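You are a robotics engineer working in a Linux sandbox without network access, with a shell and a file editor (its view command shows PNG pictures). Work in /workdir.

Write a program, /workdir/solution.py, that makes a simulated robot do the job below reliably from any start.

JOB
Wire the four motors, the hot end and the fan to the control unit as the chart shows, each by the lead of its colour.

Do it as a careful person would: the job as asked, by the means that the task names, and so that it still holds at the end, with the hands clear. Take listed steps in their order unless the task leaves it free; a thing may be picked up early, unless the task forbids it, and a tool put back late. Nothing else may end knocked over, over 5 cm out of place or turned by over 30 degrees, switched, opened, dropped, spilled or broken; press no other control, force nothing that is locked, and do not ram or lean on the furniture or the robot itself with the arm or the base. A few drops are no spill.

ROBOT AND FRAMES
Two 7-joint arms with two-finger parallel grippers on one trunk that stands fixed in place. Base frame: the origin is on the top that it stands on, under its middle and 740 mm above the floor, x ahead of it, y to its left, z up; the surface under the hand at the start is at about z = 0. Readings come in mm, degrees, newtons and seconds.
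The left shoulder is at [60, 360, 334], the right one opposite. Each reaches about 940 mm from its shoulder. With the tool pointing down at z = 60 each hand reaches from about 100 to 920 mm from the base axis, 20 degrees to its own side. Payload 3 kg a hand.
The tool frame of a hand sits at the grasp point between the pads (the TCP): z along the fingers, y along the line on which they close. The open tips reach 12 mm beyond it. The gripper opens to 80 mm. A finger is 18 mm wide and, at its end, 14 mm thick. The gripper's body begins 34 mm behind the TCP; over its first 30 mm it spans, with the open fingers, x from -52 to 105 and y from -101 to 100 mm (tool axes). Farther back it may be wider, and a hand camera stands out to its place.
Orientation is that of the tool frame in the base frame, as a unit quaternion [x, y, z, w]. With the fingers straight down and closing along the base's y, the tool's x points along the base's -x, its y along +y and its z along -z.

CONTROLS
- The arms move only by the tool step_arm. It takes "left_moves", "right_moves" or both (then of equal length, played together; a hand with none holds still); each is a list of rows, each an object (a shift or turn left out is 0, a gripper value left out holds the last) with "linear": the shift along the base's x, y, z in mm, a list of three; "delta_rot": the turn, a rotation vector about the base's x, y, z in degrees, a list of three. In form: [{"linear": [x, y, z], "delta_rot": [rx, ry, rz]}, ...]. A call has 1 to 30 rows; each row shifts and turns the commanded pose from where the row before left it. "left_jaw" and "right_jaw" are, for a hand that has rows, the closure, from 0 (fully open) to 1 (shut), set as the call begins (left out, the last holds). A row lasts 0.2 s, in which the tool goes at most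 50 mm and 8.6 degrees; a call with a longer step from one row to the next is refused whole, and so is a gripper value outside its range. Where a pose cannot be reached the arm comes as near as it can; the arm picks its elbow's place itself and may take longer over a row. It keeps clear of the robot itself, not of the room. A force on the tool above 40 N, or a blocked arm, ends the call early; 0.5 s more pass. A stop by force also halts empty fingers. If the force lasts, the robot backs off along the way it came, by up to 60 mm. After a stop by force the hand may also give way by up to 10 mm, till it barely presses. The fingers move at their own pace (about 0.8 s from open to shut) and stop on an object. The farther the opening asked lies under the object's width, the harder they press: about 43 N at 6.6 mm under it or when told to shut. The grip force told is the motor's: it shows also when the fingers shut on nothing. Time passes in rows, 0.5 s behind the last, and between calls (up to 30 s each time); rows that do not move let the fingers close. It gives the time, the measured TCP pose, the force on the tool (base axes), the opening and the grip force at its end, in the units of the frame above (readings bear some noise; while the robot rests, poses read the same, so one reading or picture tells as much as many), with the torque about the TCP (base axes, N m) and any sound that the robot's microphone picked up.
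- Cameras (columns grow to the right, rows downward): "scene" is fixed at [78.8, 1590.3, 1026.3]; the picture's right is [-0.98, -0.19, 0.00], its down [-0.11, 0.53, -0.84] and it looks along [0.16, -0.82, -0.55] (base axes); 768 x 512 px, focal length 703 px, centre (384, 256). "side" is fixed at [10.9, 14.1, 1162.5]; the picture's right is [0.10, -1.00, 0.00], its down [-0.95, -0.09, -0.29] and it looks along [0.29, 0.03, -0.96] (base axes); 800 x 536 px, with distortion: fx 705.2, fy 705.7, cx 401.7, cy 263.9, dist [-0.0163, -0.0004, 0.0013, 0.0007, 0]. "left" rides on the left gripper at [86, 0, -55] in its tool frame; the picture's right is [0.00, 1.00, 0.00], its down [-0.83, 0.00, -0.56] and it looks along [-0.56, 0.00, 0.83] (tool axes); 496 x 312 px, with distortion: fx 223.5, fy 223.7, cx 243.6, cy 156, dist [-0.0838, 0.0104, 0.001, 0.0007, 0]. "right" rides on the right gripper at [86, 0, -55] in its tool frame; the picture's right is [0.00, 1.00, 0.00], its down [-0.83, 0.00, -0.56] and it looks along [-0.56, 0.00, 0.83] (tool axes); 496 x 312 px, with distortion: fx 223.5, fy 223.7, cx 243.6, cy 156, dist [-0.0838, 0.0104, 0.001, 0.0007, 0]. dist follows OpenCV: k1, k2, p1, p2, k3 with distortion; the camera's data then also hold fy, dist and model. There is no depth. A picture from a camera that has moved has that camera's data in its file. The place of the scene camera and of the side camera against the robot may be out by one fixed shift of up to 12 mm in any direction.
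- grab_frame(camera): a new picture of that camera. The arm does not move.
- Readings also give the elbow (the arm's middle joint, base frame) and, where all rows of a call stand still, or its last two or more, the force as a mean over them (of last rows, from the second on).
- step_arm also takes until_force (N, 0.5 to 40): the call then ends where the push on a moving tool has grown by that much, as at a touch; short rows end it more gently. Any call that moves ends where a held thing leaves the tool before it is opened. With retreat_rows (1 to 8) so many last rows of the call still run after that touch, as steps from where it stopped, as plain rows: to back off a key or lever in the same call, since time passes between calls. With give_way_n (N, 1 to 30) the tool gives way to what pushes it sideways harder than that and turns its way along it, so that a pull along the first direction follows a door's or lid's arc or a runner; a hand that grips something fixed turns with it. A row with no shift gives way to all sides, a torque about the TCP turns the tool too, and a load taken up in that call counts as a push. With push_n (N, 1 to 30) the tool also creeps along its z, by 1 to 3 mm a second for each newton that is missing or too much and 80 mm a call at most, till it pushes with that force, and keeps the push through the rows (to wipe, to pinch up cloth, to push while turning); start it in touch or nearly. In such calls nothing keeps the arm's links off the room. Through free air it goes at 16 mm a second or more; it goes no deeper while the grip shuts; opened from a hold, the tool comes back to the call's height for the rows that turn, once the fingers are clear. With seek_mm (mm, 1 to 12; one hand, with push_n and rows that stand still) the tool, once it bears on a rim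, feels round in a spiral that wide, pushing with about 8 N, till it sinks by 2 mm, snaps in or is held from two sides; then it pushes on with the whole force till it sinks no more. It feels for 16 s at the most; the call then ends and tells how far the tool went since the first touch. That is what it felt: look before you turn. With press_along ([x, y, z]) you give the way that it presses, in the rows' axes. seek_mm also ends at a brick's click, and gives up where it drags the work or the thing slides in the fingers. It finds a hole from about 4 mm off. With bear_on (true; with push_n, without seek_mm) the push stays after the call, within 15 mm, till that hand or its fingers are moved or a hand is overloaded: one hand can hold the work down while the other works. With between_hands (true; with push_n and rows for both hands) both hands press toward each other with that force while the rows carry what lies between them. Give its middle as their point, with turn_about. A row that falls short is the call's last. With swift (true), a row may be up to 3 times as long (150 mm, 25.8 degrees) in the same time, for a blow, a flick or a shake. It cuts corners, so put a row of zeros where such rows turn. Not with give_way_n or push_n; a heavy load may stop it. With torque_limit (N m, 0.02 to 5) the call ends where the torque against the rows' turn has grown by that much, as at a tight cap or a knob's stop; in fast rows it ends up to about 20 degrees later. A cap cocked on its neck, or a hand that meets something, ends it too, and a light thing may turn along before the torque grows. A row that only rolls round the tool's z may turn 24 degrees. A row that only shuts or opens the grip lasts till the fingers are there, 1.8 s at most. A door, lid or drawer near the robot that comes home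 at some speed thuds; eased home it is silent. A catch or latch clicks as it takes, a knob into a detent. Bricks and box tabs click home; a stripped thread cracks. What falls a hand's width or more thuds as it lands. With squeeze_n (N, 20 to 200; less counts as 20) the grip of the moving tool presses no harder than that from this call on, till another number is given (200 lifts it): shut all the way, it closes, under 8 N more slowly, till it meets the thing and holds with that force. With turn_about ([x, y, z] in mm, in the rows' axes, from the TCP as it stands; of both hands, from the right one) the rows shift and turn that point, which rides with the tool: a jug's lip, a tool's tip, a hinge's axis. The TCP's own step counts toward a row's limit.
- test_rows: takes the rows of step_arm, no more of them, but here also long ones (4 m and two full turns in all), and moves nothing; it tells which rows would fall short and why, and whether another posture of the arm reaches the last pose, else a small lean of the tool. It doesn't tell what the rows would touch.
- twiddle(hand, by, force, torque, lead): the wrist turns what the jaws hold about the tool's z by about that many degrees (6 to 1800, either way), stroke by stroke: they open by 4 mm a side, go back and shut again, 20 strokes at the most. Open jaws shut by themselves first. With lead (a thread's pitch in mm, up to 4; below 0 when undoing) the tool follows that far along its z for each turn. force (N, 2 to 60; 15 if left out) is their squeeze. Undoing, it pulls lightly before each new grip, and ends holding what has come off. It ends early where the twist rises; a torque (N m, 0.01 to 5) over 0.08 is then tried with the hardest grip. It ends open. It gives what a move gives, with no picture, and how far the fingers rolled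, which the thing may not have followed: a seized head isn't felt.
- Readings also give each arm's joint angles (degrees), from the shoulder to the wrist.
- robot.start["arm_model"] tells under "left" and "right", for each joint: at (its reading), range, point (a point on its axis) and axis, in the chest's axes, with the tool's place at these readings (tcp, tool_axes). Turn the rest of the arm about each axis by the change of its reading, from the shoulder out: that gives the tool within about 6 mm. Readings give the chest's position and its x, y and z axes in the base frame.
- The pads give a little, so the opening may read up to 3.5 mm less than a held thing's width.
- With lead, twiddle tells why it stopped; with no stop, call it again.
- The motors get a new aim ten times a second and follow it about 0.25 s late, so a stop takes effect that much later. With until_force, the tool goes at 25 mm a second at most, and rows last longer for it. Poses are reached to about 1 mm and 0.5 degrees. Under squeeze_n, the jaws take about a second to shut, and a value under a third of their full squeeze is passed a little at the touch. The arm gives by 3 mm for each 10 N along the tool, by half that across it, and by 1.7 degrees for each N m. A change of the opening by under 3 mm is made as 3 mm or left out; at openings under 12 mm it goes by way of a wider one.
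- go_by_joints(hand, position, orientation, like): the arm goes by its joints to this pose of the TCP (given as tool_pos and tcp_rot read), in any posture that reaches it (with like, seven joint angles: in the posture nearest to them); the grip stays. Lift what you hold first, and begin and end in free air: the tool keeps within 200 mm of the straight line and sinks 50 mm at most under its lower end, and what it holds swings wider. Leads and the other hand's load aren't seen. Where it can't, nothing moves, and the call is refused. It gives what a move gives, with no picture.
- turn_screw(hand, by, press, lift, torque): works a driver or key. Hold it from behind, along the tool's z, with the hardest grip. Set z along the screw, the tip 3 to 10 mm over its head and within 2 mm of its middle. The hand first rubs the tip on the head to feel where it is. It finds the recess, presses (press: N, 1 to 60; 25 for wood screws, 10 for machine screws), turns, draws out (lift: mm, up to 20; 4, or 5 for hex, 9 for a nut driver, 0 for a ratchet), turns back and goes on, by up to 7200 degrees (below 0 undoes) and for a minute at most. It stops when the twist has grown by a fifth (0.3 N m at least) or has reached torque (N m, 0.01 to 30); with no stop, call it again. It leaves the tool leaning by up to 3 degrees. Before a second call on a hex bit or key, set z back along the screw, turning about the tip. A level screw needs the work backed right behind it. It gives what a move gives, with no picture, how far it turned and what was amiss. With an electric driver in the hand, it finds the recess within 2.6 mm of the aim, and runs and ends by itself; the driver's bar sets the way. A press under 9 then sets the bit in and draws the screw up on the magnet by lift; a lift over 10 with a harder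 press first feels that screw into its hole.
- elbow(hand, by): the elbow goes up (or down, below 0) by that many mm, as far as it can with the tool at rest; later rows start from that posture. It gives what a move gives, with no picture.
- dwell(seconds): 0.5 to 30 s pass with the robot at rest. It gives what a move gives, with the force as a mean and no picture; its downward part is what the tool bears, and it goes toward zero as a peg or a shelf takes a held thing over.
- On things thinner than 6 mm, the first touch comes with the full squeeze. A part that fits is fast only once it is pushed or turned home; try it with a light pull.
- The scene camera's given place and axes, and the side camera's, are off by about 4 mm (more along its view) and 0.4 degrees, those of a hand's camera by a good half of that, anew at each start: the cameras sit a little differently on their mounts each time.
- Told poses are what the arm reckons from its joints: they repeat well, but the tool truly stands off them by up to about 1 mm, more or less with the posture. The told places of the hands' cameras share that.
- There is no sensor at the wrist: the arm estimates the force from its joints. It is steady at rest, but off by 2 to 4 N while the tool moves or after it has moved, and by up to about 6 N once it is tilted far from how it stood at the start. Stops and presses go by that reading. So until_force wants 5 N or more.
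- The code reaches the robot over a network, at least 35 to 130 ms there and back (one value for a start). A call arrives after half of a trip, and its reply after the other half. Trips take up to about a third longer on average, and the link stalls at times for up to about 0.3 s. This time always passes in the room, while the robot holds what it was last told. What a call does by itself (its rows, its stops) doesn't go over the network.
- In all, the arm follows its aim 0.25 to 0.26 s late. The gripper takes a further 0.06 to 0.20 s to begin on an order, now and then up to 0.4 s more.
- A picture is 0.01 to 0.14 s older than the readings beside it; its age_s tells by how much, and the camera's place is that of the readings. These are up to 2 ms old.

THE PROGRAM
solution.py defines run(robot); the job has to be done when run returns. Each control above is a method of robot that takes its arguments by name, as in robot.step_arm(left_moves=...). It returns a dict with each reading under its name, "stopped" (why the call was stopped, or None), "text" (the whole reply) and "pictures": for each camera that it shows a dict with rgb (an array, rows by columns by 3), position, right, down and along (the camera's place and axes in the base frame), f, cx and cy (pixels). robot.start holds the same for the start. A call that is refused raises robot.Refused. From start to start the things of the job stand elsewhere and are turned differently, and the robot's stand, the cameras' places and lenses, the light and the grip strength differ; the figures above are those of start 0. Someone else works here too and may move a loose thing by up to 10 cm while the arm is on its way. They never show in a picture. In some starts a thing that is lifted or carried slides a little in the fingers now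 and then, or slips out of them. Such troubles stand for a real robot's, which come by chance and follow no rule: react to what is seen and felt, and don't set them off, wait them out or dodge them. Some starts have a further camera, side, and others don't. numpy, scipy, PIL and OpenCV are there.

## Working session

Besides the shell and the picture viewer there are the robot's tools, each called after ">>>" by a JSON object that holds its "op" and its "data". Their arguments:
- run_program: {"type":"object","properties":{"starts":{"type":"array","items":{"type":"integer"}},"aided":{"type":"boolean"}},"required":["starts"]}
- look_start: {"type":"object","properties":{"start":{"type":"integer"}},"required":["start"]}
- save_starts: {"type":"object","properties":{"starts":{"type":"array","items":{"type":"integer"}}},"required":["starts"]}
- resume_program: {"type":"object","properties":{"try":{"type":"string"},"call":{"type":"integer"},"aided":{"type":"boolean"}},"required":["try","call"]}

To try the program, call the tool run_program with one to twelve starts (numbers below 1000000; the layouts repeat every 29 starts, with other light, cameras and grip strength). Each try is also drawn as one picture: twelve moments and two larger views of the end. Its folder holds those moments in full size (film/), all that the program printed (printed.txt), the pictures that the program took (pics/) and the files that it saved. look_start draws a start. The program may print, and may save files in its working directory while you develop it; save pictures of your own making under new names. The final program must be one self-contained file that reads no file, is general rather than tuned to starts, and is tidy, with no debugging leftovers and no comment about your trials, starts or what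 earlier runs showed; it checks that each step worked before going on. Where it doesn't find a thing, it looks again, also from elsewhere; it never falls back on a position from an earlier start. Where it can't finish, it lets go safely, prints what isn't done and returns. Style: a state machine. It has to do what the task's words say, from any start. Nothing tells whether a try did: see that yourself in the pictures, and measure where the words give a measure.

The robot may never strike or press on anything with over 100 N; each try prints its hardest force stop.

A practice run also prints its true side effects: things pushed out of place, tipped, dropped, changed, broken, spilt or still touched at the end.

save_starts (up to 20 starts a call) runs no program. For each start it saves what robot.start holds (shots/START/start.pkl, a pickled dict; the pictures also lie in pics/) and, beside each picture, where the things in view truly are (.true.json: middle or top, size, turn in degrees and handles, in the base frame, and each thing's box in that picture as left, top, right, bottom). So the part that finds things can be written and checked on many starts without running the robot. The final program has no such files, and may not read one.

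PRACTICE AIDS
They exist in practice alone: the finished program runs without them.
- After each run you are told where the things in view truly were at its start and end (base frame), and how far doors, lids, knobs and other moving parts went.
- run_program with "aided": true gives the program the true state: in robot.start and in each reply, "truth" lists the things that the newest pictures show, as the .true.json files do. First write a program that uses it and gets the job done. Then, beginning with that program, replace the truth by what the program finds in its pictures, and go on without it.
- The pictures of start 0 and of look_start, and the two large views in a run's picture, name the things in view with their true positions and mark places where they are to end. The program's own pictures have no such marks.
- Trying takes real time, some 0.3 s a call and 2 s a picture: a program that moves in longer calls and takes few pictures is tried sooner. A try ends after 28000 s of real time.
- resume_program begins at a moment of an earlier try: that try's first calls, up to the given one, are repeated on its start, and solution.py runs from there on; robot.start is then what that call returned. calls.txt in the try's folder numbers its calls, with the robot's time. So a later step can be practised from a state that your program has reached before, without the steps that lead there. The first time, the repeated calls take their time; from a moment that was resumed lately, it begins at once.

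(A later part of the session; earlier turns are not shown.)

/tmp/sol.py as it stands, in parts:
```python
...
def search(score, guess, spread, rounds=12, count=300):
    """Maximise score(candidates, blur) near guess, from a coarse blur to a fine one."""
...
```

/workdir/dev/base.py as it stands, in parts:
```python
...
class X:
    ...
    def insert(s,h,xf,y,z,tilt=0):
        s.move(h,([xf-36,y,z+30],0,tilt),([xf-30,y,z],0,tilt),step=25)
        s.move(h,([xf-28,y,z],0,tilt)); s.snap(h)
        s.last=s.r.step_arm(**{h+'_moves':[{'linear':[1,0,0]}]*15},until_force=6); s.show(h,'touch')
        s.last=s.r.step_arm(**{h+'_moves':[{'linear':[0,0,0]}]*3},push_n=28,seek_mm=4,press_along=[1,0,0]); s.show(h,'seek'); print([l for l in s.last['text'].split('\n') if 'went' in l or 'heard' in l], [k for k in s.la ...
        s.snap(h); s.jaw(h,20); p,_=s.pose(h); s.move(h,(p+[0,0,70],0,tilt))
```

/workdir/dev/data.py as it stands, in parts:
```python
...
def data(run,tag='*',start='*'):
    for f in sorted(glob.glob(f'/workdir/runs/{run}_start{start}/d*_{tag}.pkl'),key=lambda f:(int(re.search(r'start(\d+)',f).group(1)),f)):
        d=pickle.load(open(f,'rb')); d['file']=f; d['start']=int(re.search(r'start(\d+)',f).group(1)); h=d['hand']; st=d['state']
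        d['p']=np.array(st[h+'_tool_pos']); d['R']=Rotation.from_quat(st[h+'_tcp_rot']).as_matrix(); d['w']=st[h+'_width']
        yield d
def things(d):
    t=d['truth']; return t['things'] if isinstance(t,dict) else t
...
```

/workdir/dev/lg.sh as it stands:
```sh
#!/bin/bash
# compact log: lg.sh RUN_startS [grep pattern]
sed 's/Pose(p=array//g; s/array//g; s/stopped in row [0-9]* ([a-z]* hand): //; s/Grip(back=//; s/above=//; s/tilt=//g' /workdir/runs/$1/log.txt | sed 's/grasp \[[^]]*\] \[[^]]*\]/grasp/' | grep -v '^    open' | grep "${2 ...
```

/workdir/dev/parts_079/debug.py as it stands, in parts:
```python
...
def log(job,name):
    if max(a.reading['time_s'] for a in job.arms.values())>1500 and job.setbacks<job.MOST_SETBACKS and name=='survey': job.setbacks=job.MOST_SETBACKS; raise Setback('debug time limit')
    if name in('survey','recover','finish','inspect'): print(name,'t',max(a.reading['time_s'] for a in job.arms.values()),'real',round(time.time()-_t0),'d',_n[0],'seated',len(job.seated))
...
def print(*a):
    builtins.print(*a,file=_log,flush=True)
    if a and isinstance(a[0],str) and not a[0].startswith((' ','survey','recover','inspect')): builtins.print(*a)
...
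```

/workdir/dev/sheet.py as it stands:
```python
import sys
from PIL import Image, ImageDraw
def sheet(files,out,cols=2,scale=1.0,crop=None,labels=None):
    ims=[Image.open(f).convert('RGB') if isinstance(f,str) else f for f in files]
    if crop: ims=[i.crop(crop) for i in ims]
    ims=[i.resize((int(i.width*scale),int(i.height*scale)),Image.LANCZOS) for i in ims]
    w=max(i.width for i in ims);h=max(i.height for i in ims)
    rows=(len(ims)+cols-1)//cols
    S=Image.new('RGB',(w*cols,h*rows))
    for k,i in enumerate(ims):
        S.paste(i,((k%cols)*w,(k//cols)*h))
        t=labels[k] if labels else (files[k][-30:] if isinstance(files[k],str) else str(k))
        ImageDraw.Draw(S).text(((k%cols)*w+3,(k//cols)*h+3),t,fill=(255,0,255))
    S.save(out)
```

View /workdir/view/a.png

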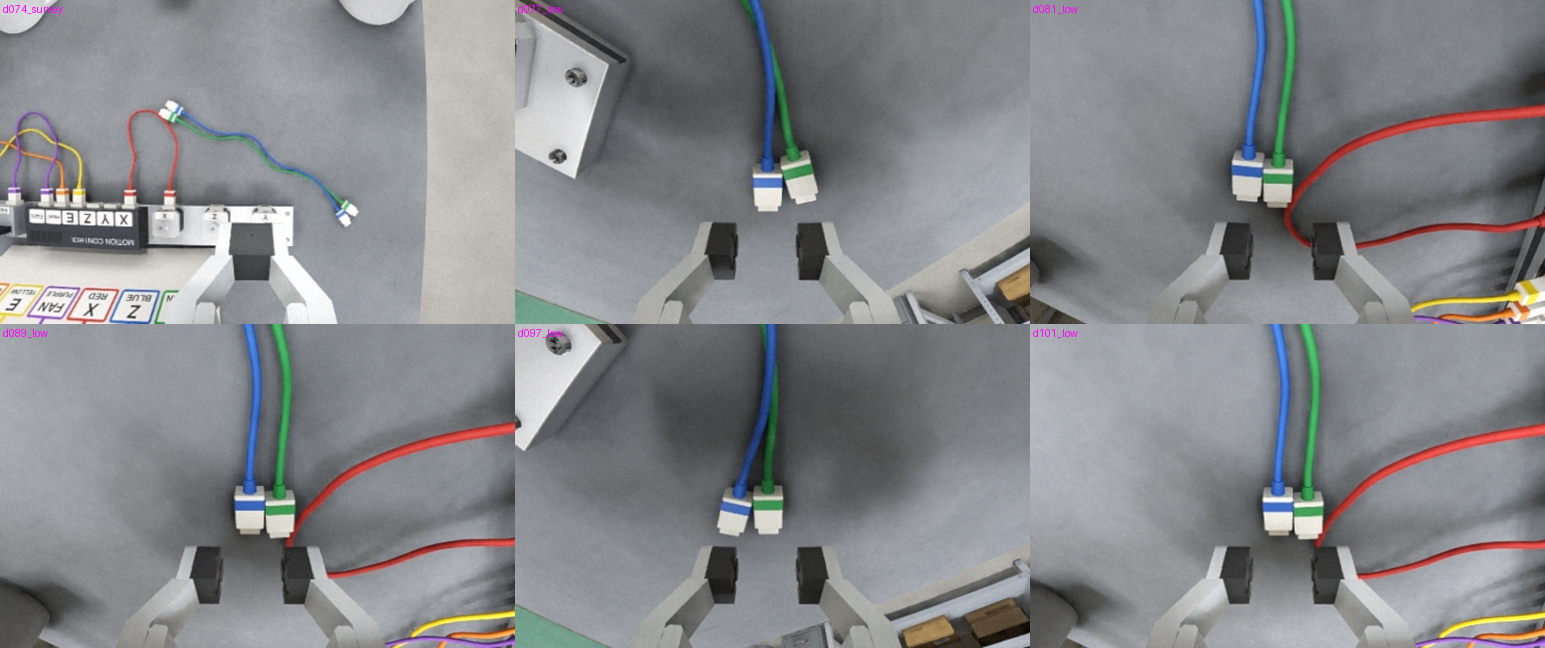

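```bash
cd /workdir; grep -n 'SOUND\|caught, or' runs/081_start*/log.txt | cut -c1-150; dev/lg.sh 081_start896 "." 170 | grep -B3 -A3 'caught, or'; cat > /tmp/q.py <<'E'
import sys; sys.path.insert(0,'dev')
from data import *
last=None
for d in data('081','*',896):
    if d['truth'] is None: continue
    o=[(t['centre'],t.get('yaw'),t.get('tilt')) for t in things(d) if t['name']=='yellow plug' and t['centre'][0]>440 and abs(t['centre'][2]-36)<5]
    if len(o)==2 and o!=last: print(d['file'][-14:],o); last=o
E
python /tmp/q.py; ls runs/081_start896 | grep rig | tail -12 | tr '\n' ' '; dev/lg.sh 081_start896 "push\|seek" 120 | head -3
```

```text
runs/081_start873/log.txt:58:    SOUND thud 322.7 step_arm
runs/081_start896/log.txt:37:Setback: the purple lead is caught, or has slipped
  plan right purple pick 80 (([ 355., -133.]), 50) 9, 11.5, 9, opening=26, slant=0) 700 -90
  plug [ 354.7 -132.7    5.6] [45. -1.  1.] 0.46
    grasp [ 348.  -139.2   17.7] 44.9 8.0 F [1.1, 1.2, -0.3] w 15.1  
Setback: the purple lead is caught, or has slipped
recover t 197.5 real 335 d 30 seated 2
  back off right [ 365.4 -135.8  137.4] [ 80. -80.  80.]
survey t 204.1 real 349 d 30 seated 2
024_survey.pkl [([454.0, -240.0, 36.0], 90.0, 89), ([454.0, -26.0, 37.0], 90.0, 88)]
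026_survey.pkl [([454.0, -240.0, 36.0], 89.0, 89), ([454.0, -26.0, 37.0], 90.0, 88)]
030_survey.pkl [([452.0, -238.0, 38.0], 84.0, 85), ([452.0, -28.0, 38.0], 96.0, 85)]
d033_sight.pkl [([452.0, -238.0, 37.0], 84.0, 87), ([452.0, -28.0, 37.0], 96.0, 86)]
/d055_held.pkl [([452.0, -238.0, 37.0], 85.0, 88), ([452.0, -28.0, 37.0], 96.0, 87)]
056_survey.pkl [([452.0, -239.0, 37.0], 85.0, 88), ([452.0, -28.0, 37.0], 96.0, 88)]
/d066_held.pkl [([452.0, -239.0, 37.0], 85.0, 88), ([451.0, -27.0, 35.0], 95.0, 94)]
067_survey.pkl [([452.0, -239.0, 36.0], 85.0, 89), ([452.0, -25.0, 35.0], 86.0, 94)]
093_survey.pkl [([452.0, -239.0, 36.0], 85.0, 89), ([452.0, -27.0, 35.0], 95.0, 93)]
121_survey.pkl [([453.0, -239.0, 37.0], 86.0, 86), ([452.0, -27.0, 35.0], 95.0, 93)]
129_survey.pkl [([453.0, -239.0, 37.0], 87.0, 87), ([452.0, -27.0, 34.0], 94.0, 96)]
d123_rig.pkl d124_rig.pkl d125_rig.pkl d126_rig.pkl d127_rig.pkl d128_rig.pkl d131_rig.pkl d132_rig.pkl d133_rig.pkl d134_rig.pkl d135_rig.pkl d136_rig.pkl     push [-0.2  0.2 -0.8] [ 449.7 -239.8   44.5] 0.3 -0.3 F [-17.7, 0.4, 2.8] w 15.3  snap
    push [-1.  -0.1 -1. ] [448.9 -26.2  45.7] -0.2 0.1 F [-18.4, 3.2, 2.2] w 15.3  snap
    push [ 0.5  0.1 -1.3] [ 447.4 -159.8   44.9] -0.0 11.8 F [-12.7, 0.2, -1.5] w 15.3  snap
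```

View /workdir/runs/081_start896/film.png

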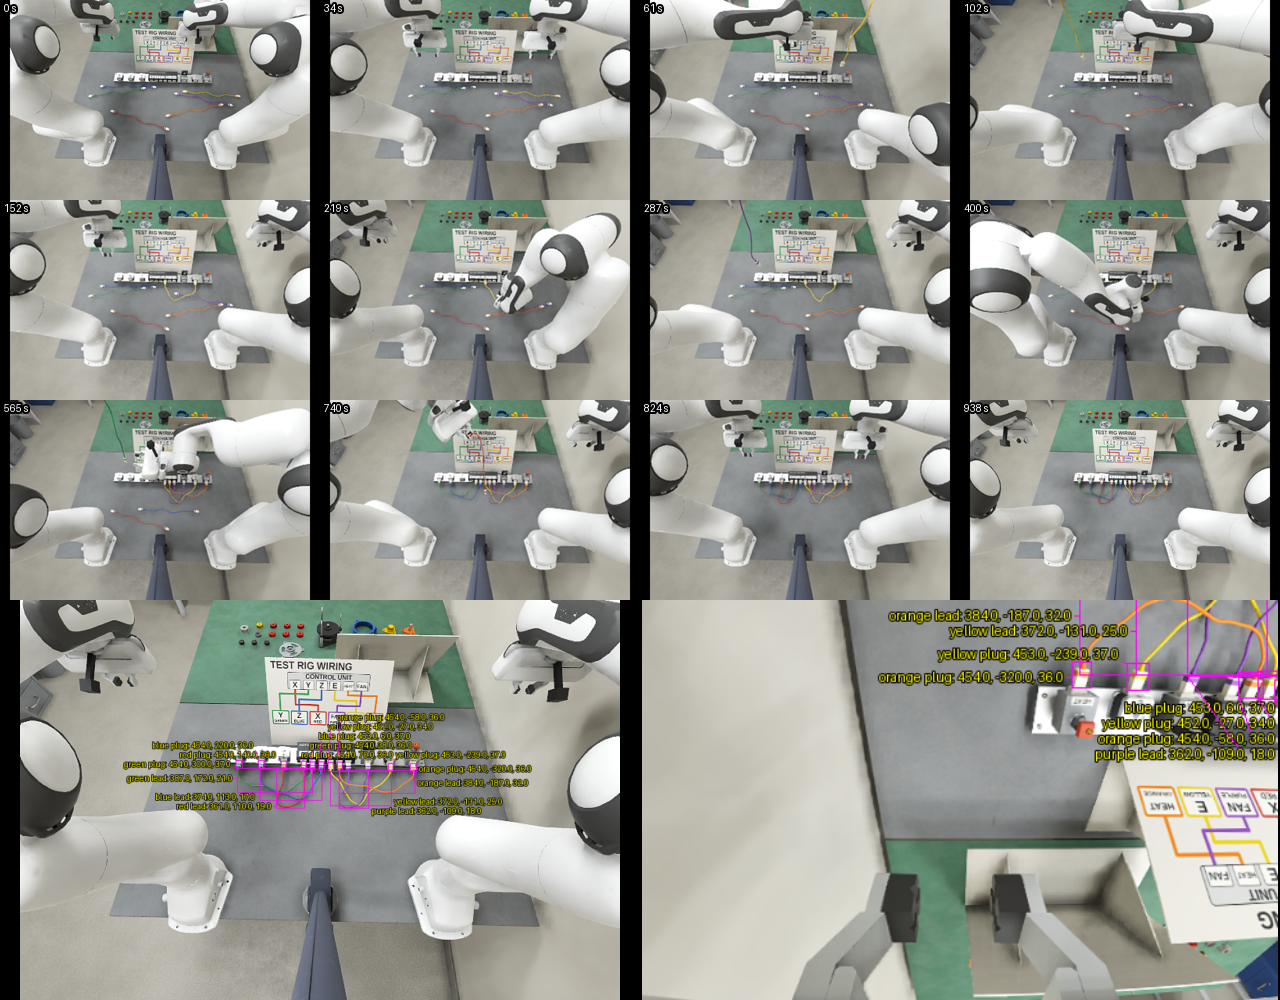

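```bash
cd /workdir; dev/lg.sh 081_start873 "." 150 | grep -B9 -A6 'SOUND'; grep -n '32[0-9]\.[0-9] s' runs/081_start873/calls.txt | tr '\n' ';'; echo; dev/lg.sh 081_start897 "." 150 | grep -B24 -A1 '^Setback' | grep -v 'options\|near\|sight'
```

```text
    push [-5.6  0.  -0.1] [443.8 -76.6  45.6] -0.1 0.5 F [-1.1, 2.5, 0.3] w 15.1 the force on the to 
    seek [ 0.   0.6 -0.3] [5.3, 0.7, 0.1] [449.4 -76.   45.4] -1.4 -2.8 F [1.1, -0.2, 1.0] w 15.1 it sank and bears ag 
  held left [ 4.3 -0.  -9. ] [-0.2 -0.5 -0.2] [ 0.4 -2.3] 0.77 15.1
    push [ 0.1 -0.8 -0.9] [449.5 -76.3  44.6] -0.0 1.9 F [-15.5, 4.0, 1.0] w 15.1  snap
survey t 282.3 real 453 d 38 seated 4
  options [(311, 'green', 'l', 'pinch'), (421, 'red', 'l', 'pinch'), (524, 'orange', 'r', 'pinch'), (536, 'purple', 'r', 'pinch')]
  plan left green pinch 311 (([275.,  42.]), -98) 0, 10.5, 0, opening=16, slant=0) 650 90
    pinched [ 1.5 -0.2  0. ] [276.9  42.3  13.7] -97.9 -0.1 F [1.5, 0.5, -0.3] w 3.1  
    hang [  6. -31.   8. 101.   4. 110. 104.] [370.7 249.  649.3] 90.0 -0.0 F [-0.8, 0.6, 0.7] w 3.1  
    SOUND thud 322.7 step_arm
  sight [  6.1  26.2 -39.8] [ 6. -2.  0.] 0.52
  near [-0.4  2.1 -1.1] [ 7. -2.  0.] 0.49
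    caught [380.5 200.  333.3] -65.0 -92.4 F [1.2, -1.1, 1.2] w 15.3  
  held right [ 4.1 -0.4 -9.3] [ 0.1 -0.4  0.2] [-2.7  0.6] 0.63 15.3
    hang [ 18. -25.   1.  88.   0. 118. 109.] [ 370.9 -250.5  699.2] -90.0 0.0 F [0.2, 1.2, 0.6] w 15.3  
  sight [  1.  -20.5  -3.6] [ -1. -51.  -2.] 0.49
174:174 321.5 s step_arm;175:175 322.7 s step_arm;176:176 325.2 s go_by_joints;177:177 329.8 s dwell;
survey t 130.5 real 237 d 22 seated 2
  plan right orange pick 64 (([221.,  43.]), 110) 9, 10.3, 9, opening=26, slant=0) 700 -90
  plug [222.   39.9   4.8] [102.   1.  -0.] 0.59
    grasp [224.   31.5  15.2] 101.7 9.5 F [0.1, -1.1, 0.3] w 15.1  
    hang [-13. -28.  19.  87.  10. 119.  98.] [ 370.7 -248.7  699.2] -89.8 0.0 F [0.9, -0.6, -0.3] w 15.1  
    caught [ 370.7 -160.7  368.2] 86.0 -92.4 F [-4.0, 0.9, 1.8] w 15.2  
  held left [  3.8  -0.8 -10.4] [-0.2 -0.8 -0.9] [1.5 0. ] 0.7 15.2
  held right [  6.4   0.4 -12.2] [-0.4  0.4 -0.5] [ 0.5 -2.6] 0.52 15.1
  carried [ 16.   3.   5. 158.  -1.  19.  22.] [ 31.  13.  10. 143.  -6.  24.  46.]
  held right [  6.4   0.3 -12.1] [-0.1 -0.1  0.1] [-0.3 -0.2] 0.68 14.8
    push [-5.3  0.  -0.8] [ 440.9 -220.2   43. ] 0.1 11.3 F [-27.2, -0.3, 3.7] w 14.8  
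    seek [-5.1 -0.1 -1.2] [0.1, -0.1, -0.4] [ 441.1 -220.3   42.6] 0.3 12.5 F [-0.5, -0.2, 1.5] w 14.8 it sank and bears a 
  held right [  5.8  -0.1 -12.8] [-0.5 -0.5 -0.7] [-0.5 -0.2] 0.68 14.8
    push [-5.8 -0.2 -0.1] [ 440.8 -220.    42.5] 0.2 11.6 F [-0.1, -1.5, -0.4] w 14.8 the force on the t 
    seek [-5.1 -0.6  1.2] [0.5, -0.5, 1.2] [ 441.5 -220.4   43.8] 0.9 9.7 F [-0.6, -1.6, -0.7] w 14.8 it sank and bears a 
  held right [  5.9   0.  -12.9] [ 0.   0.1 -0.1] [ 0.1 -0.2] 0.71 14.8
    push [-4.1 -0.3 -2.6] [ 442.5 -220.2   44.1] 0.1 11.1 F [-22.1, 0.3, -2.1] w 14.8  
    seek [-4.   0.  -2.4] [0.1, 0.3, 0.1] [ 442.6 -219.9   44.3] -0.1 12.9 F [-7.2, 2.9, -0.8] w 14.8  
  held right [  5.   -0.  -14.1] [-0.8 -0.1 -1.2] [ 0.1 -1.6] 0.73 14.8
    push [-3.7  0.  -0.9] [ 443.4 -219.8   45.1] 0.1 11.5 F [-22.7, -2.8, 3.1] w 14.8  
    seek [-3.7 -0.2 -1.4] [0.0, -0.2, -0.5] [ 443.4 -220.    44.6] 0.6 12.7 F [0.0, -1.2, -0.1] w 14.8 it sank and bears a 
Setback: the orange plug did not go into the device
    hang [ 12. -26.   4.  88.   2. 117. 107.] [371.1 249.3 699.4] 90.1 -0.2 F [-0.8, -1.9, -0.4] w 14.8  
```

```bash
cd /workdir; cat > /tmp/q.py <<'E'
import glob,re,numpy as np,collections
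R=collections.defaultdict(list)
for f in sorted(glob.glob('runs/07[289]_start*/log.txt')+glob.glob('runs/081_start*/log.txt')):
    L=[l for l in open(f)]
    first=True
    for i,l in enumerate(L):
        if l.startswith('    push') and first:
            h=re.findall(r'\[([^\]]*)\]',L[i-1]); pitch=float(h[2].split()[1]); z=float(h[0].split()[2])
            tilt=float(re.search(r'\] (\S+) (\S+) F',l).group(2))
            n=0;j=i
            while True:
                if L[j].startswith(('    push','    seek')):
                    n+=1
                    if 'snap' in L[j]: break
                if L[j].startswith('Setback'): n=99;break
                j+=1
            R[int(round((pitch+tilt)/2)*2)].append(n); first=False; end=j
        if not first and i>=end: first=True
for k in sorted(R): print(k,dict(sorted(collections.Counter(R[k]).items())))
E
python /tmp/q.py
```

```text
-2 {2: 1}
0 {1: 257, 2: 67, 3: 13, 4: 5}
2 {1: 68, 2: 14, 99: 1}
4 {1: 15, 2: 1}
6 {1: 8, 2: 1, 3: 1, 5: 1}
8 {1: 1, 2: 1, 4: 1, 8: 1}
10 {99: 1}
12 {99: 1}
```

```bash
cd /workdir; ls; ls dev dev/parts; wc -l dev/parts/*; cat dev/build.sh; cat dev/ed.py
```

```text
__pycache__
dev
pics
runs
shots
solution.py
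start0
view
dev:
base.py
build.sh
data.py
ed.py
emu.py
exp_collect.py
exp_ik.py
exp_lim.py
exp_resume.py
first.py
geo.py
kin.py
lg.sh
mkexp.py
mkresume.py
parts
parts_072
parts_079
parts_lay_backup
pv.py
sheet.py
stats.py
sumr.sh
svs.py
t_curv.py
t_detect.py
t_fit.py
t_h2.py
t_hang.py
t_held.py
t_held2.py
t_in.py
t_kin.py
t_land.py
t_loops.py
t_opt.py
t_order.py
t_ortho.py
t_over.py
t_plan.py
t_plan2.py
t_rev.py
t_sight.py
t_survey.py
t_sw.py
t_trap.py
t_under.py
t_w2.py
t_why.py
t_x.py
v_sight.py

dev/parts:
10_geometry.py
20_arm.py
30_view.py
32_fit.py
34_plugs.py
36_survey.py
40_plan.py
50_job.py
debug.py
exp_common.py
  128 dev/parts/10_geometry.py
  281 dev/parts/20_arm.py
   68 dev/parts/30_view.py
   84 dev/parts/32_fit.py
  215 dev/parts/34_plugs.py
   70 dev/parts/36_survey.py
  336 dev/parts/40_plan.py
  562 dev/parts/50_job.py
   30 dev/parts/debug.py
   15 dev/parts/exp_common.py
 1789 total
#!/bin/bash
cd /workdir
if [ "$1" = final ]; then cat dev/parts/[0-9]*.py | grep -v '#DBG$' | sed -E "s/\.look\('[a-z]+'\)/.look()/; s/def look\(self, tag=''\)/def look(self)/" > solution.py
else cat dev/parts/[0-9]*.py dev/parts/debug.py $1 > solution.py; fi
python -m py_compile solution.py && wc -l solution.py
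import glob
def sub(a,b):
    hits=[f for f in glob.glob('/workdir/dev/parts/*.py') if a in open(f).read()]
    assert len(hits)==1,(hits,a)
    s=open(hits[0]).read(); assert s.count(a)==1,(s.count(a),a); open(hits[0],'w').write(s.replace(a,b))
```

```bash
cd /workdir; cat dev/parts/40_plan.py
```

```text
# --------------------------------------------------------------------------- planning

# A grip: how far behind and above the plug's middle the tool is, how far it is tilted, the
# jaws' opening on the way down, and how far they stand askew to the plug.
Grip = namedtuple('Grip', 'back above tilt opening slant', defaults=(26, 0))
# A task, of one of these kinds:
#   'pick'    grip the plug and lift its lead along path, to wire it
#   'pinch'   the same by any place on the lead, given as a plug that points the way the hand does
#   'unplug'  the same by a plug that has to be drawn out of a socket first
#   'sweep'   push the cable along path
#   'drag'    press on a plug and draw it along path
#   'press'   press the plug home
# A lead that is lifted, but not to wire it, is laid down out of the way.
Task = namedtuple('Task', 'kind arm colour path plug grip to_wire', defaults=(None, None, None, False))

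SWEEP_Z = 14.0                  # the tool's height with the finger tips just off the table
DRAG_Z = 23.0                   # the same with the finger tips on a plug
STAND_OFF = 24                  # how far before its seat a plug is lined up
MOST_TILT = 21                  # tilted farther, the hand's camera would come near the table
SPREAD = 265                    # between the hands while each has one plug of a lead


def cheapest(option):
    """The key to sort options by; each begins with its cost."""
    return option[0]


def end_for(arm, colour):
    """The hand on the device's side plugs a lead in there, the other one at the control unit."""
    return 'device' if arm.name == CHART[colour].hand else 'unit'


def least_tilt(colour, end):
    """The hot end and the fan stand so high that the hand has to lean back from them."""
    return 12.0 if end == 'device' and CHART[colour].tongue < 12 else 0.0


def approach(arm, plug, grip):
    """The poses on the way down to a plug: two to look from, one just above it, the grasp."""
    yaw = unwrap(plug.yaw + grip.slant, arm.easy_yaw(plug.p))
    tilt = min(grip.tilt + np.clip(plug.pitch, -6, 12), MOST_TILT)
    grasp = Pose(plug.p - grip.back * ahead(yaw) + grip.above * UP, yaw, tilt)
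    return [arm.outward(grasp.shifted(110 * UP), 45), arm.outward(grasp.shifted(38 * UP), 18),
            grasp.shifted(22 * UP), grasp]


def hanger(arm, behind=0, sense=1):
    """Where a hand holds a lead up for the other one. It has the lead this far behind a plug,
    and points the same way as that plug (sense 1) or the other way (-1)."""
    return Pose(np.array([370, arm.side * 250, 700 - behind]), sense * arm.side * 90)


def dangling(catcher, colour):
    """Where the lower plug should hang then, with its top towards the hand that is to catch it."""
    return Plug(colour, np.array([370, -catcher.side * 180, 370]), catcher.side * 78, 1, -90)


def facing(plug, yaw):
    """A hanging plug can be taken from either face. Tell its pose by the one that looks most
    nearly along yaw or, if it leans, by the one that looks down."""
    other = plug._replace(yaw=plug.yaw + 180, pitch=-180 - plug.pitch, roll=-plug.roll)
    best = min(plug, other, key=lambda face: face.pitch if leans(face) else abs(unwrap(face.yaw - yaw)))
    return best._replace(yaw=unwrap(best.yaw, yaw))


def catching(arm, colour):
    """The grip for a plug that hangs."""
    return Grip(8, 9.5, 10, 44) if least_tilt(colour, end_for(arm, colour)) else Grip(4, 9.5, 0, 44)


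def reaching(arm, plug, distance=0.0):
    """The level hand's pose to catch a hanging plug, drawn back by this distance."""
    grip = catching(arm, plug.colour)
    return Pose(plug.p + turn(plug.yaw, plug.pitch) @ [-grip.back, 0, grip.above + distance],
                plug.yaw, plug.pitch + grip.tilt)


def in_hand(colour, grip):
    """A plug's pose in the hand's upright frame when it is held with this grip."""
    return Plug(colour, turn(0, -grip.tilt) @ [grip.back, 0, -grip.above], 0.0, 1.0, -grip.tilt)


def docking(arm, held):
    """The poses that bring a held plug over its socket, before it and home."""
    rig, end = arm.rig, end_for(arm, held.colour)
    tilt = np.clip(-held.pitch, least_tilt(held.colour, end), MOST_TILT)
    tongue = held.p + turn(0, held.pitch) @ [TONGUE, 0, 0]
    home = Pose(rig.seat(held.colour, end) + TONGUE * ahead(rig.yaw) - turn(rig.yaw, tilt) @ tongue, rig.yaw, tilt)
    before = home.shifted(-STAND_OFF * ahead(rig.yaw))
    return [Pose(before.p + 55 * UP, rig.yaw), before, home]


def abreast(arm, held):
    """The way of both hands, side by side, that brings this one's plug down over its socket."""
    over = docking(arm, held)[0]
    beside = Pose(over.p + turn(over.yaw) @ [-10, -arm.side * SPREAD, 0], over.yaw)
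    return [(over.shifted(90 * UP), beside.shifted(90 * UP)), (over, beside)]


class Record:
    """What has been done to a lead so far."""

    def __init__(self):
        self.seated = set()     # the ends at which it is plugged in
        self.tried = []         # the places at which it has been taken or pushed
        self.sweeps = 0
        self.shelved = False    # has it been laid out of the way?
        self.tugged = False     # has another lead been drawn out from under it, close to a plug?


class Planner:
    """Chooses the next task from a survey. Every move is tried on the arm's model first."""

    def __init__(self, survey, arms, records):
        self.survey, self.rig, self.arms, self.records = survey, survey.rig, arms, records

    def next_task(self):
        options = [option for colour in COLOURS for option in self.options(colour)]
        holds = {task.colour: task.plug for _, task in sorted(options, key=cheapest, reverse=True)}
        options = [(cost + task.to_wire * sum(self.burial(task.colour, other, holds.get(other)) for other in self.loose()), task)
                   for cost, task in options]
        print('  options', [(round(c), t.colour, t.arm.name[0], t.kind + '_' * (not t.to_wire)) for c, t in sorted(options, key=lambda o: o[0])])  #DBG
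        for c, t in sorted(options, key=lambda o: o[0])[:1]: print('  plan', t.arm.name, t.colour, t.kind + '_' * (not t.to_wire), round(c), t.plug and (t.plug.p[:2].round(), round(t.plug.yaw)), t.grip, t.path[-1].p[2].round(), round(t.path[-1].yaw))  #DBG
        return min(options, key=cheapest)[1] if options else None

    def options(self, colour):
        """What can be done for a lead, as (cost, task). One that is left half wired is begun
        afresh. Then come those near the rig that have to be moved, before any wiring lies over
        them, and then the others: those on top and those near the rig first."""
        record, cable = self.records[colour], self.survey.cables[colour]
        if len(record.seated) == 1:
            yield from self.unplug(colour)
        if record.seated or not len(cable):
            return
        plugs = sorted(self.survey.plugs[colour], key=lambda plug: self.setbacks(colour, plug.p) / 1500 - plug.match)[:2]
        depth = -self.rig.local(cable)[:, 0].mean()
        base = 0.3 * depth + 60 * min(self.survey.breaks[colour], 2)
        trouble, task = self.easiest(self.takes(colour, plugs))
        if not task:
            base -= 700 * (depth < 150)
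            trouble, task = self.easiest(self.slanted_takes(colour, plugs))
        if task:
            yield base + trouble, task
            if not record.shelved and any(self.burial(other, colour) > 420 for other in self.loose()):
                yield base + trouble + 420, task._replace(to_wire=False)
        if not task or trouble > 210:
            push = self.pushing('sweep', colour, self.strokes(colour, plugs))
            if not task and not push:
                push = self.pushing('drag', colour, self.drags(plugs))
            if push:
                yield base + 330 + 200 * record.sweeps, push

    # ---- what is in the way

    def encloses(self, colour, points, margin):
        """Will one of the points lie in the loop that this lead makes once it is wired?"""
        wire, (x, y, _) = CHART[colour], self.rig.local(points).T
        width = abs(wire.device - wire.unit)
        across = (y - (wire.device + wire.unit) / 2) / (width / 2 + 20 + margin)
        return bool((np.hypot(across, x / (186 - 0.27 * width + margin)) < 1).any())

    def burial(self, upper, lower, hold=None):
        """A cost for wiring a lead that will lie over another one, or round the place to take
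        that one by. A lead that is drawn out from under a wired one may catch, most of all on a plug."""
        cable = self.survey.cables[lower]
        if upper == lower or not len(cable):
            return 0
        nearest = min(np.hypot(*(cable - self.rig.seat(upper, end))[:, :2].T).min() for end in ENDS)
        return (np.interp(nearest, [25, 80], [700, 130]) * self.encloses(upper, cable, 0)
                + 100 * bool(hold and self.encloses(upper, hold.p, 25)))

    def wired(self):
        return tuple(colour for colour in COLOURS if self.records[colour].seated)

    def loose(self):
        return tuple(colour for colour in COLOURS if not self.records[colour].seated)

    def is_trapped(self, colour):
        """Does a lead that is plugged in lie across this one?"""
        return self.survey.room(self.survey.cables[colour], colour, cables=self.wired()) < 10

    def is_pinned(self, plug):
        """Does another lead lie across the plug or its tongue?"""
        return self.survey.room(plug.p + lattice(np.arange(-8, 21, 4), [-3, 3], [0]) @ turn(plug.yaw).T, plug.colour) < 4

    def setbacks(self, colour, place):
        """A cost for trying again what has been tried at this place."""
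        return 110 * sum(span(place, earlier) < 25 for earlier in self.records[colour].tried)

    def finger_room(self, plug, cables=COLOURS, opening=26):
        """How far the open fingers would stay from the other leads at this plug."""
        prints = lattice([-13, -4, 5], np.outer([-1, 1], np.linspace(6, opening / 2 + 14, 4)).ravel(), [0])
        return self.survey.room(plug.p + prints @ turn(plug.yaw).T, plug.colour, cables)

    def crowding(self, plug):
        """A cost for other plugs or cables under the fingers, and for a cable across the plug."""
        return 400 * (self.finger_room(plug, cables=()) < 3) + 120 * self.is_pinned(plug) + 25 * (self.finger_room(plug) < 5)

    # ---- taking a lead

    def lifting(self, kind, arm, hold, grip, behind=0, sense=1):
        """The task to peel a lead off the table, straight up from its middle, and let it hang."""
        cable, last = self.survey.cables[hold.colour], hanger(arm, behind, sense)
        middle = cable.mean(0) if len(cable) else hold.p
        top = Pose(at_height([max(middle[0], 320), middle[1]], 450), 0.7 * approach(arm, hold, grip)[0].yaw + 0.3 * last.yaw)
        return Task(kind, arm, hold.colour, [arm.outward(top, radius=430), last], hold, grip, True)

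    def grips(self, plug, end):
        """The grips to try, the last one for a plug close to the rig. A tilted hand takes a plug
        by its rear, and any hand takes it higher up where a cable lies beside it."""
        above = 11.5 if self.finger_room(plug) < 5 else 10.3
        return [Grip(9, above, 9) if least_tilt(plug.colour, end) else Grip(2, above, 0), Grip(8, above, 15)]

    def pinches(self, colour, plug):
        """Where a lead could be pinched: (how far behind this plug, the place as a plug that
        points that way, the grip). A cable is pinched only where no other one lies near it."""
        if self.crowding(plug) < 100:
            yield 0, plug, Grip(0, 10.5, 0)
        for behind, place in self.survey.stations(colour, plug.p, range(35, 130, 15)):
            if self.finger_room(place, opening=16) > 3:
                yield behind, place, Grip(0, 10.5, 0, 16)

    def takes(self, colour, plugs):
        """All ways (cost, task) to take a lead. The best is by a plug, with a grip to plug it in."""
        for plug in plugs:
            for arm in self.arms.values():
                cost = self.crowding(plug) + self.setbacks(colour, plug.p) + 0.05 * abs(span(plug.p, arm.shoulder) - 480)
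                for rank, grip in enumerate(self.grips(plug, end_for(arm, colour))):
                    yield cost + 20 * rank, self.lifting('pick', arm, plug, grip)
            for behind, place, grip in self.pinches(colour, plug):
                cost = 130 + 0.4 * behind + self.setbacks(colour, place.p) - min(self.finger_room(place, opening=grip.opening), 15)
                for arm, sense in product(self.arms.values(), (1, -1)):
                    hold = place._replace(yaw=place.yaw + 90 - 90 * sense)
                    yield cost + 10 * (sense < 0), self.lifting('pinch', arm, hold, grip, behind, sense)

    def slanted_takes(self, colour, plugs):
        """Ways (cost, task) to pinch a plug to which the hand cannot stand square."""
        for plug, slant in product(plugs, (20, -20, 35, -35)):
            if self.finger_room(plug._replace(yaw=plug.yaw + slant), opening=40) > 3:
                for arm, sense in product(self.arms.values(), (1, -1)):
                    hold = plug._replace(yaw=plug.yaw + 90 - 90 * sense)
                    yield (350 + abs(slant) + self.setbacks(colour, plug.p),
                           self.lifting('pinch', arm, hold, Grip(0, 10.5, 0, 40, slant), 0, sense))

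    def easiest(self, options):
        return next((option for option in sorted(options, key=cheapest) if self.can_take(option[1])), (0, None))

    @staticmethod
    def feasible(arm, down, onward, margin=4.0):
        """Can the arm get to the first pose of down, go down, and go on from there?"""
        joints = arm.entry(down)
        return arm.can_glide(joints, [*down, *onward], margin) and arm.route((arm.pose, arm.joints), (down[0], joints))

    def can_take(self, task):
        down = approach(task.arm, task.plug, task.grip)
        return task.arm.fits(down[-1], 4) and self.feasible(task.arm, down, down[2::-2] + task.path)

    def unplug(self, colour):
        """The way (cost, task) to take a lead by the one plug that is in its socket."""
        end, = self.records[colour].seated
        arm = next(arm for arm in self.arms.values() if end_for(arm, colour) == end)
        plug = Plug(colour, arm.rig.seat(colour, end), arm.rig.yaw, 1)
        task = self.lifting('unplug', arm, plug, Grip(8, 10.3, least_tilt(colour, end), 21))
        if self.can_take(task):
            yield 4 * self.setbacks(colour, plug.p) - 1000, task

    def lane(self, task):
        """The way to lay a hanging lead down where it has most room, beyond the wiring's loops."""
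        arm, sense, ways = task.arm, int(np.sign(task.path[-1].yaw * task.arm.side)), []
        for depth, y in lattice([155, 185, 215, 245], range(0, 201, 50)):
            first, last = [np.array([self.rig.origin[0] - depth, arm.side * y, 0]) for y in (y, y - 280)][::sense]
            cost = (max(200 - depth, 0) - min(self.survey.room(last, task.colour), 45)
                    - min(self.survey.room(np.linspace(first, last, 25), task.colour), 20))
            ways.append((cost, [Pose(at_height(p, z), -90 * arm.side)
                                for p, z in [(first, 480), (first, 330), (last, 50), (last, 18)]]))
        for _, way in sorted(ways, key=cheapest):
            if self.feasible(arm, way, []):
                return way
        raise Setback(f'there is no place to lay the {task.colour} lead down')

    # ---- pushing a lead to where it can be taken

    def slack(self, place):
        """How far a plug there would be inside the area where it is easy to take, up to 30."""
        x, y, _ = self.rig.local(place)
        return min(*(span(place, arm.shoulder) - 310 for arm in self.arms.values()),
                   max(-110 - x, abs(y) - 400), y - Rig.WALL - 60, place[0] - 190, 30)

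    def strokes(self, colour, plugs):
        """Strokes (cost, from, to) across a cable that would draw a plug to the open table.
        They keep off the leads that are plugged in."""
        fixed = cKDTree(np.vstack([np.full((1, 3), 1e4), *(self.survey.cables[other] for other in self.wired())])[:, :2])
        everything = cKDTree(np.vstack(list(self.survey.cables.values()))[:, :2])
        for point in self.survey.cables[colour][::7]:
            plug = min((plug.p for plug in plugs), key=lambda p: span(p, point), default=point)
            behind = span(point, plug)
            for sense, gap in lattice([-1, 1], [9, 12, 17, 24, 40]):
                way = sense * ahead(self.rig.yaw)
                start = at_height(point - gap * way, SWEEP_Z)
                prints = start + lattice([-9, -2, 5], [-14, -7, 0, 7, 14], [0]) @ turn(bearing(way)).T
                room = everything.query(prints[:, :2])[0].min()
                if room < 1.5 or self.survey.room(prints, None, cables=()) < 3:
                    continue
                cost = 0.3 * abs(behind - 80) + 40 * (behind < 35) - 6 * min(room, 9) + 0.2 * gap + self.setbacks(colour, start)
                for length in (35, 55, 80, 110, 140):
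                    line = np.linspace(start, start + (gap + length - 10) * way, 15)
                    if fixed.query(line[:, :2])[0].min() < 28:
                        break
                    drawn = plug + np.clip(1.05 - behind / 400, 0.3, 1) * length * way
                    dragged = 15 * (self.survey.room(line, colour) < 14) + 40 * (self.survey.room(line, colour, cables=()) < 30)
                    yield cost + dragged - 1.5 * self.slack(drawn) + 0.1 * length, start, line[-1]

    def drags(self, plugs):
        """Strokes (cost, from, to) on top of a plug, for a lead that the fingers cannot get behind."""
        seats = [self.rig.seat(colour, end) for colour in self.wired() for end in ENDS]
        for plug, yaw in product(plugs, range(0, 360, 30)):
            start = at_height(plug.p, DRAG_Z)
            line = np.linspace(start, start + 55 * ahead(yaw), 6)
            if plug.match > 0.22 and all(span(seat, point) > 40 for seat in seats for point in line):
                yield self.setbacks(plug.colour, start) - self.slack(line[-1]) - self.survey.room(line, plug.colour), start, line[-1]

    def pushing(self, kind, colour, strokes):
        """The task for the best of these strokes that can be made with shut fingers, or None."""
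        strokes = [(cost + 30 * (arm.name != CHART[colour].hand), arm, start, end)
                   for cost, start, end in strokes for arm in self.arms.values()
                   if 240 < span(start, arm.shoulder) < 790 and 295 < span(end, arm.shoulder) < 790]
        for _, arm, start, end in sorted(strokes, key=cheapest):
            for yaw, tilt, margin in [(0, 0, 4), (0, 13, 4), (0, MOST_TILT, 2), (-30, 0, 2), (-90, 0, 4), (0, -22, 4)]:
                low = Pose(start + 0.14 * abs(tilt) * UP, self.rig.yaw + yaw * arm.side, tilt)
                stop = Pose(end, low.yaw)
                down = [arm.outward(low.shifted(110 * UP), 45), low.shifted(28 * UP), low]
                if arm.fits(low, margin) and arm.fits(stop, 4) and self.feasible(arm, down, [stop, stop.shifted(25 * UP)], margin):
                    return Task(kind, arm, colour, down + [stop])
        return None
```

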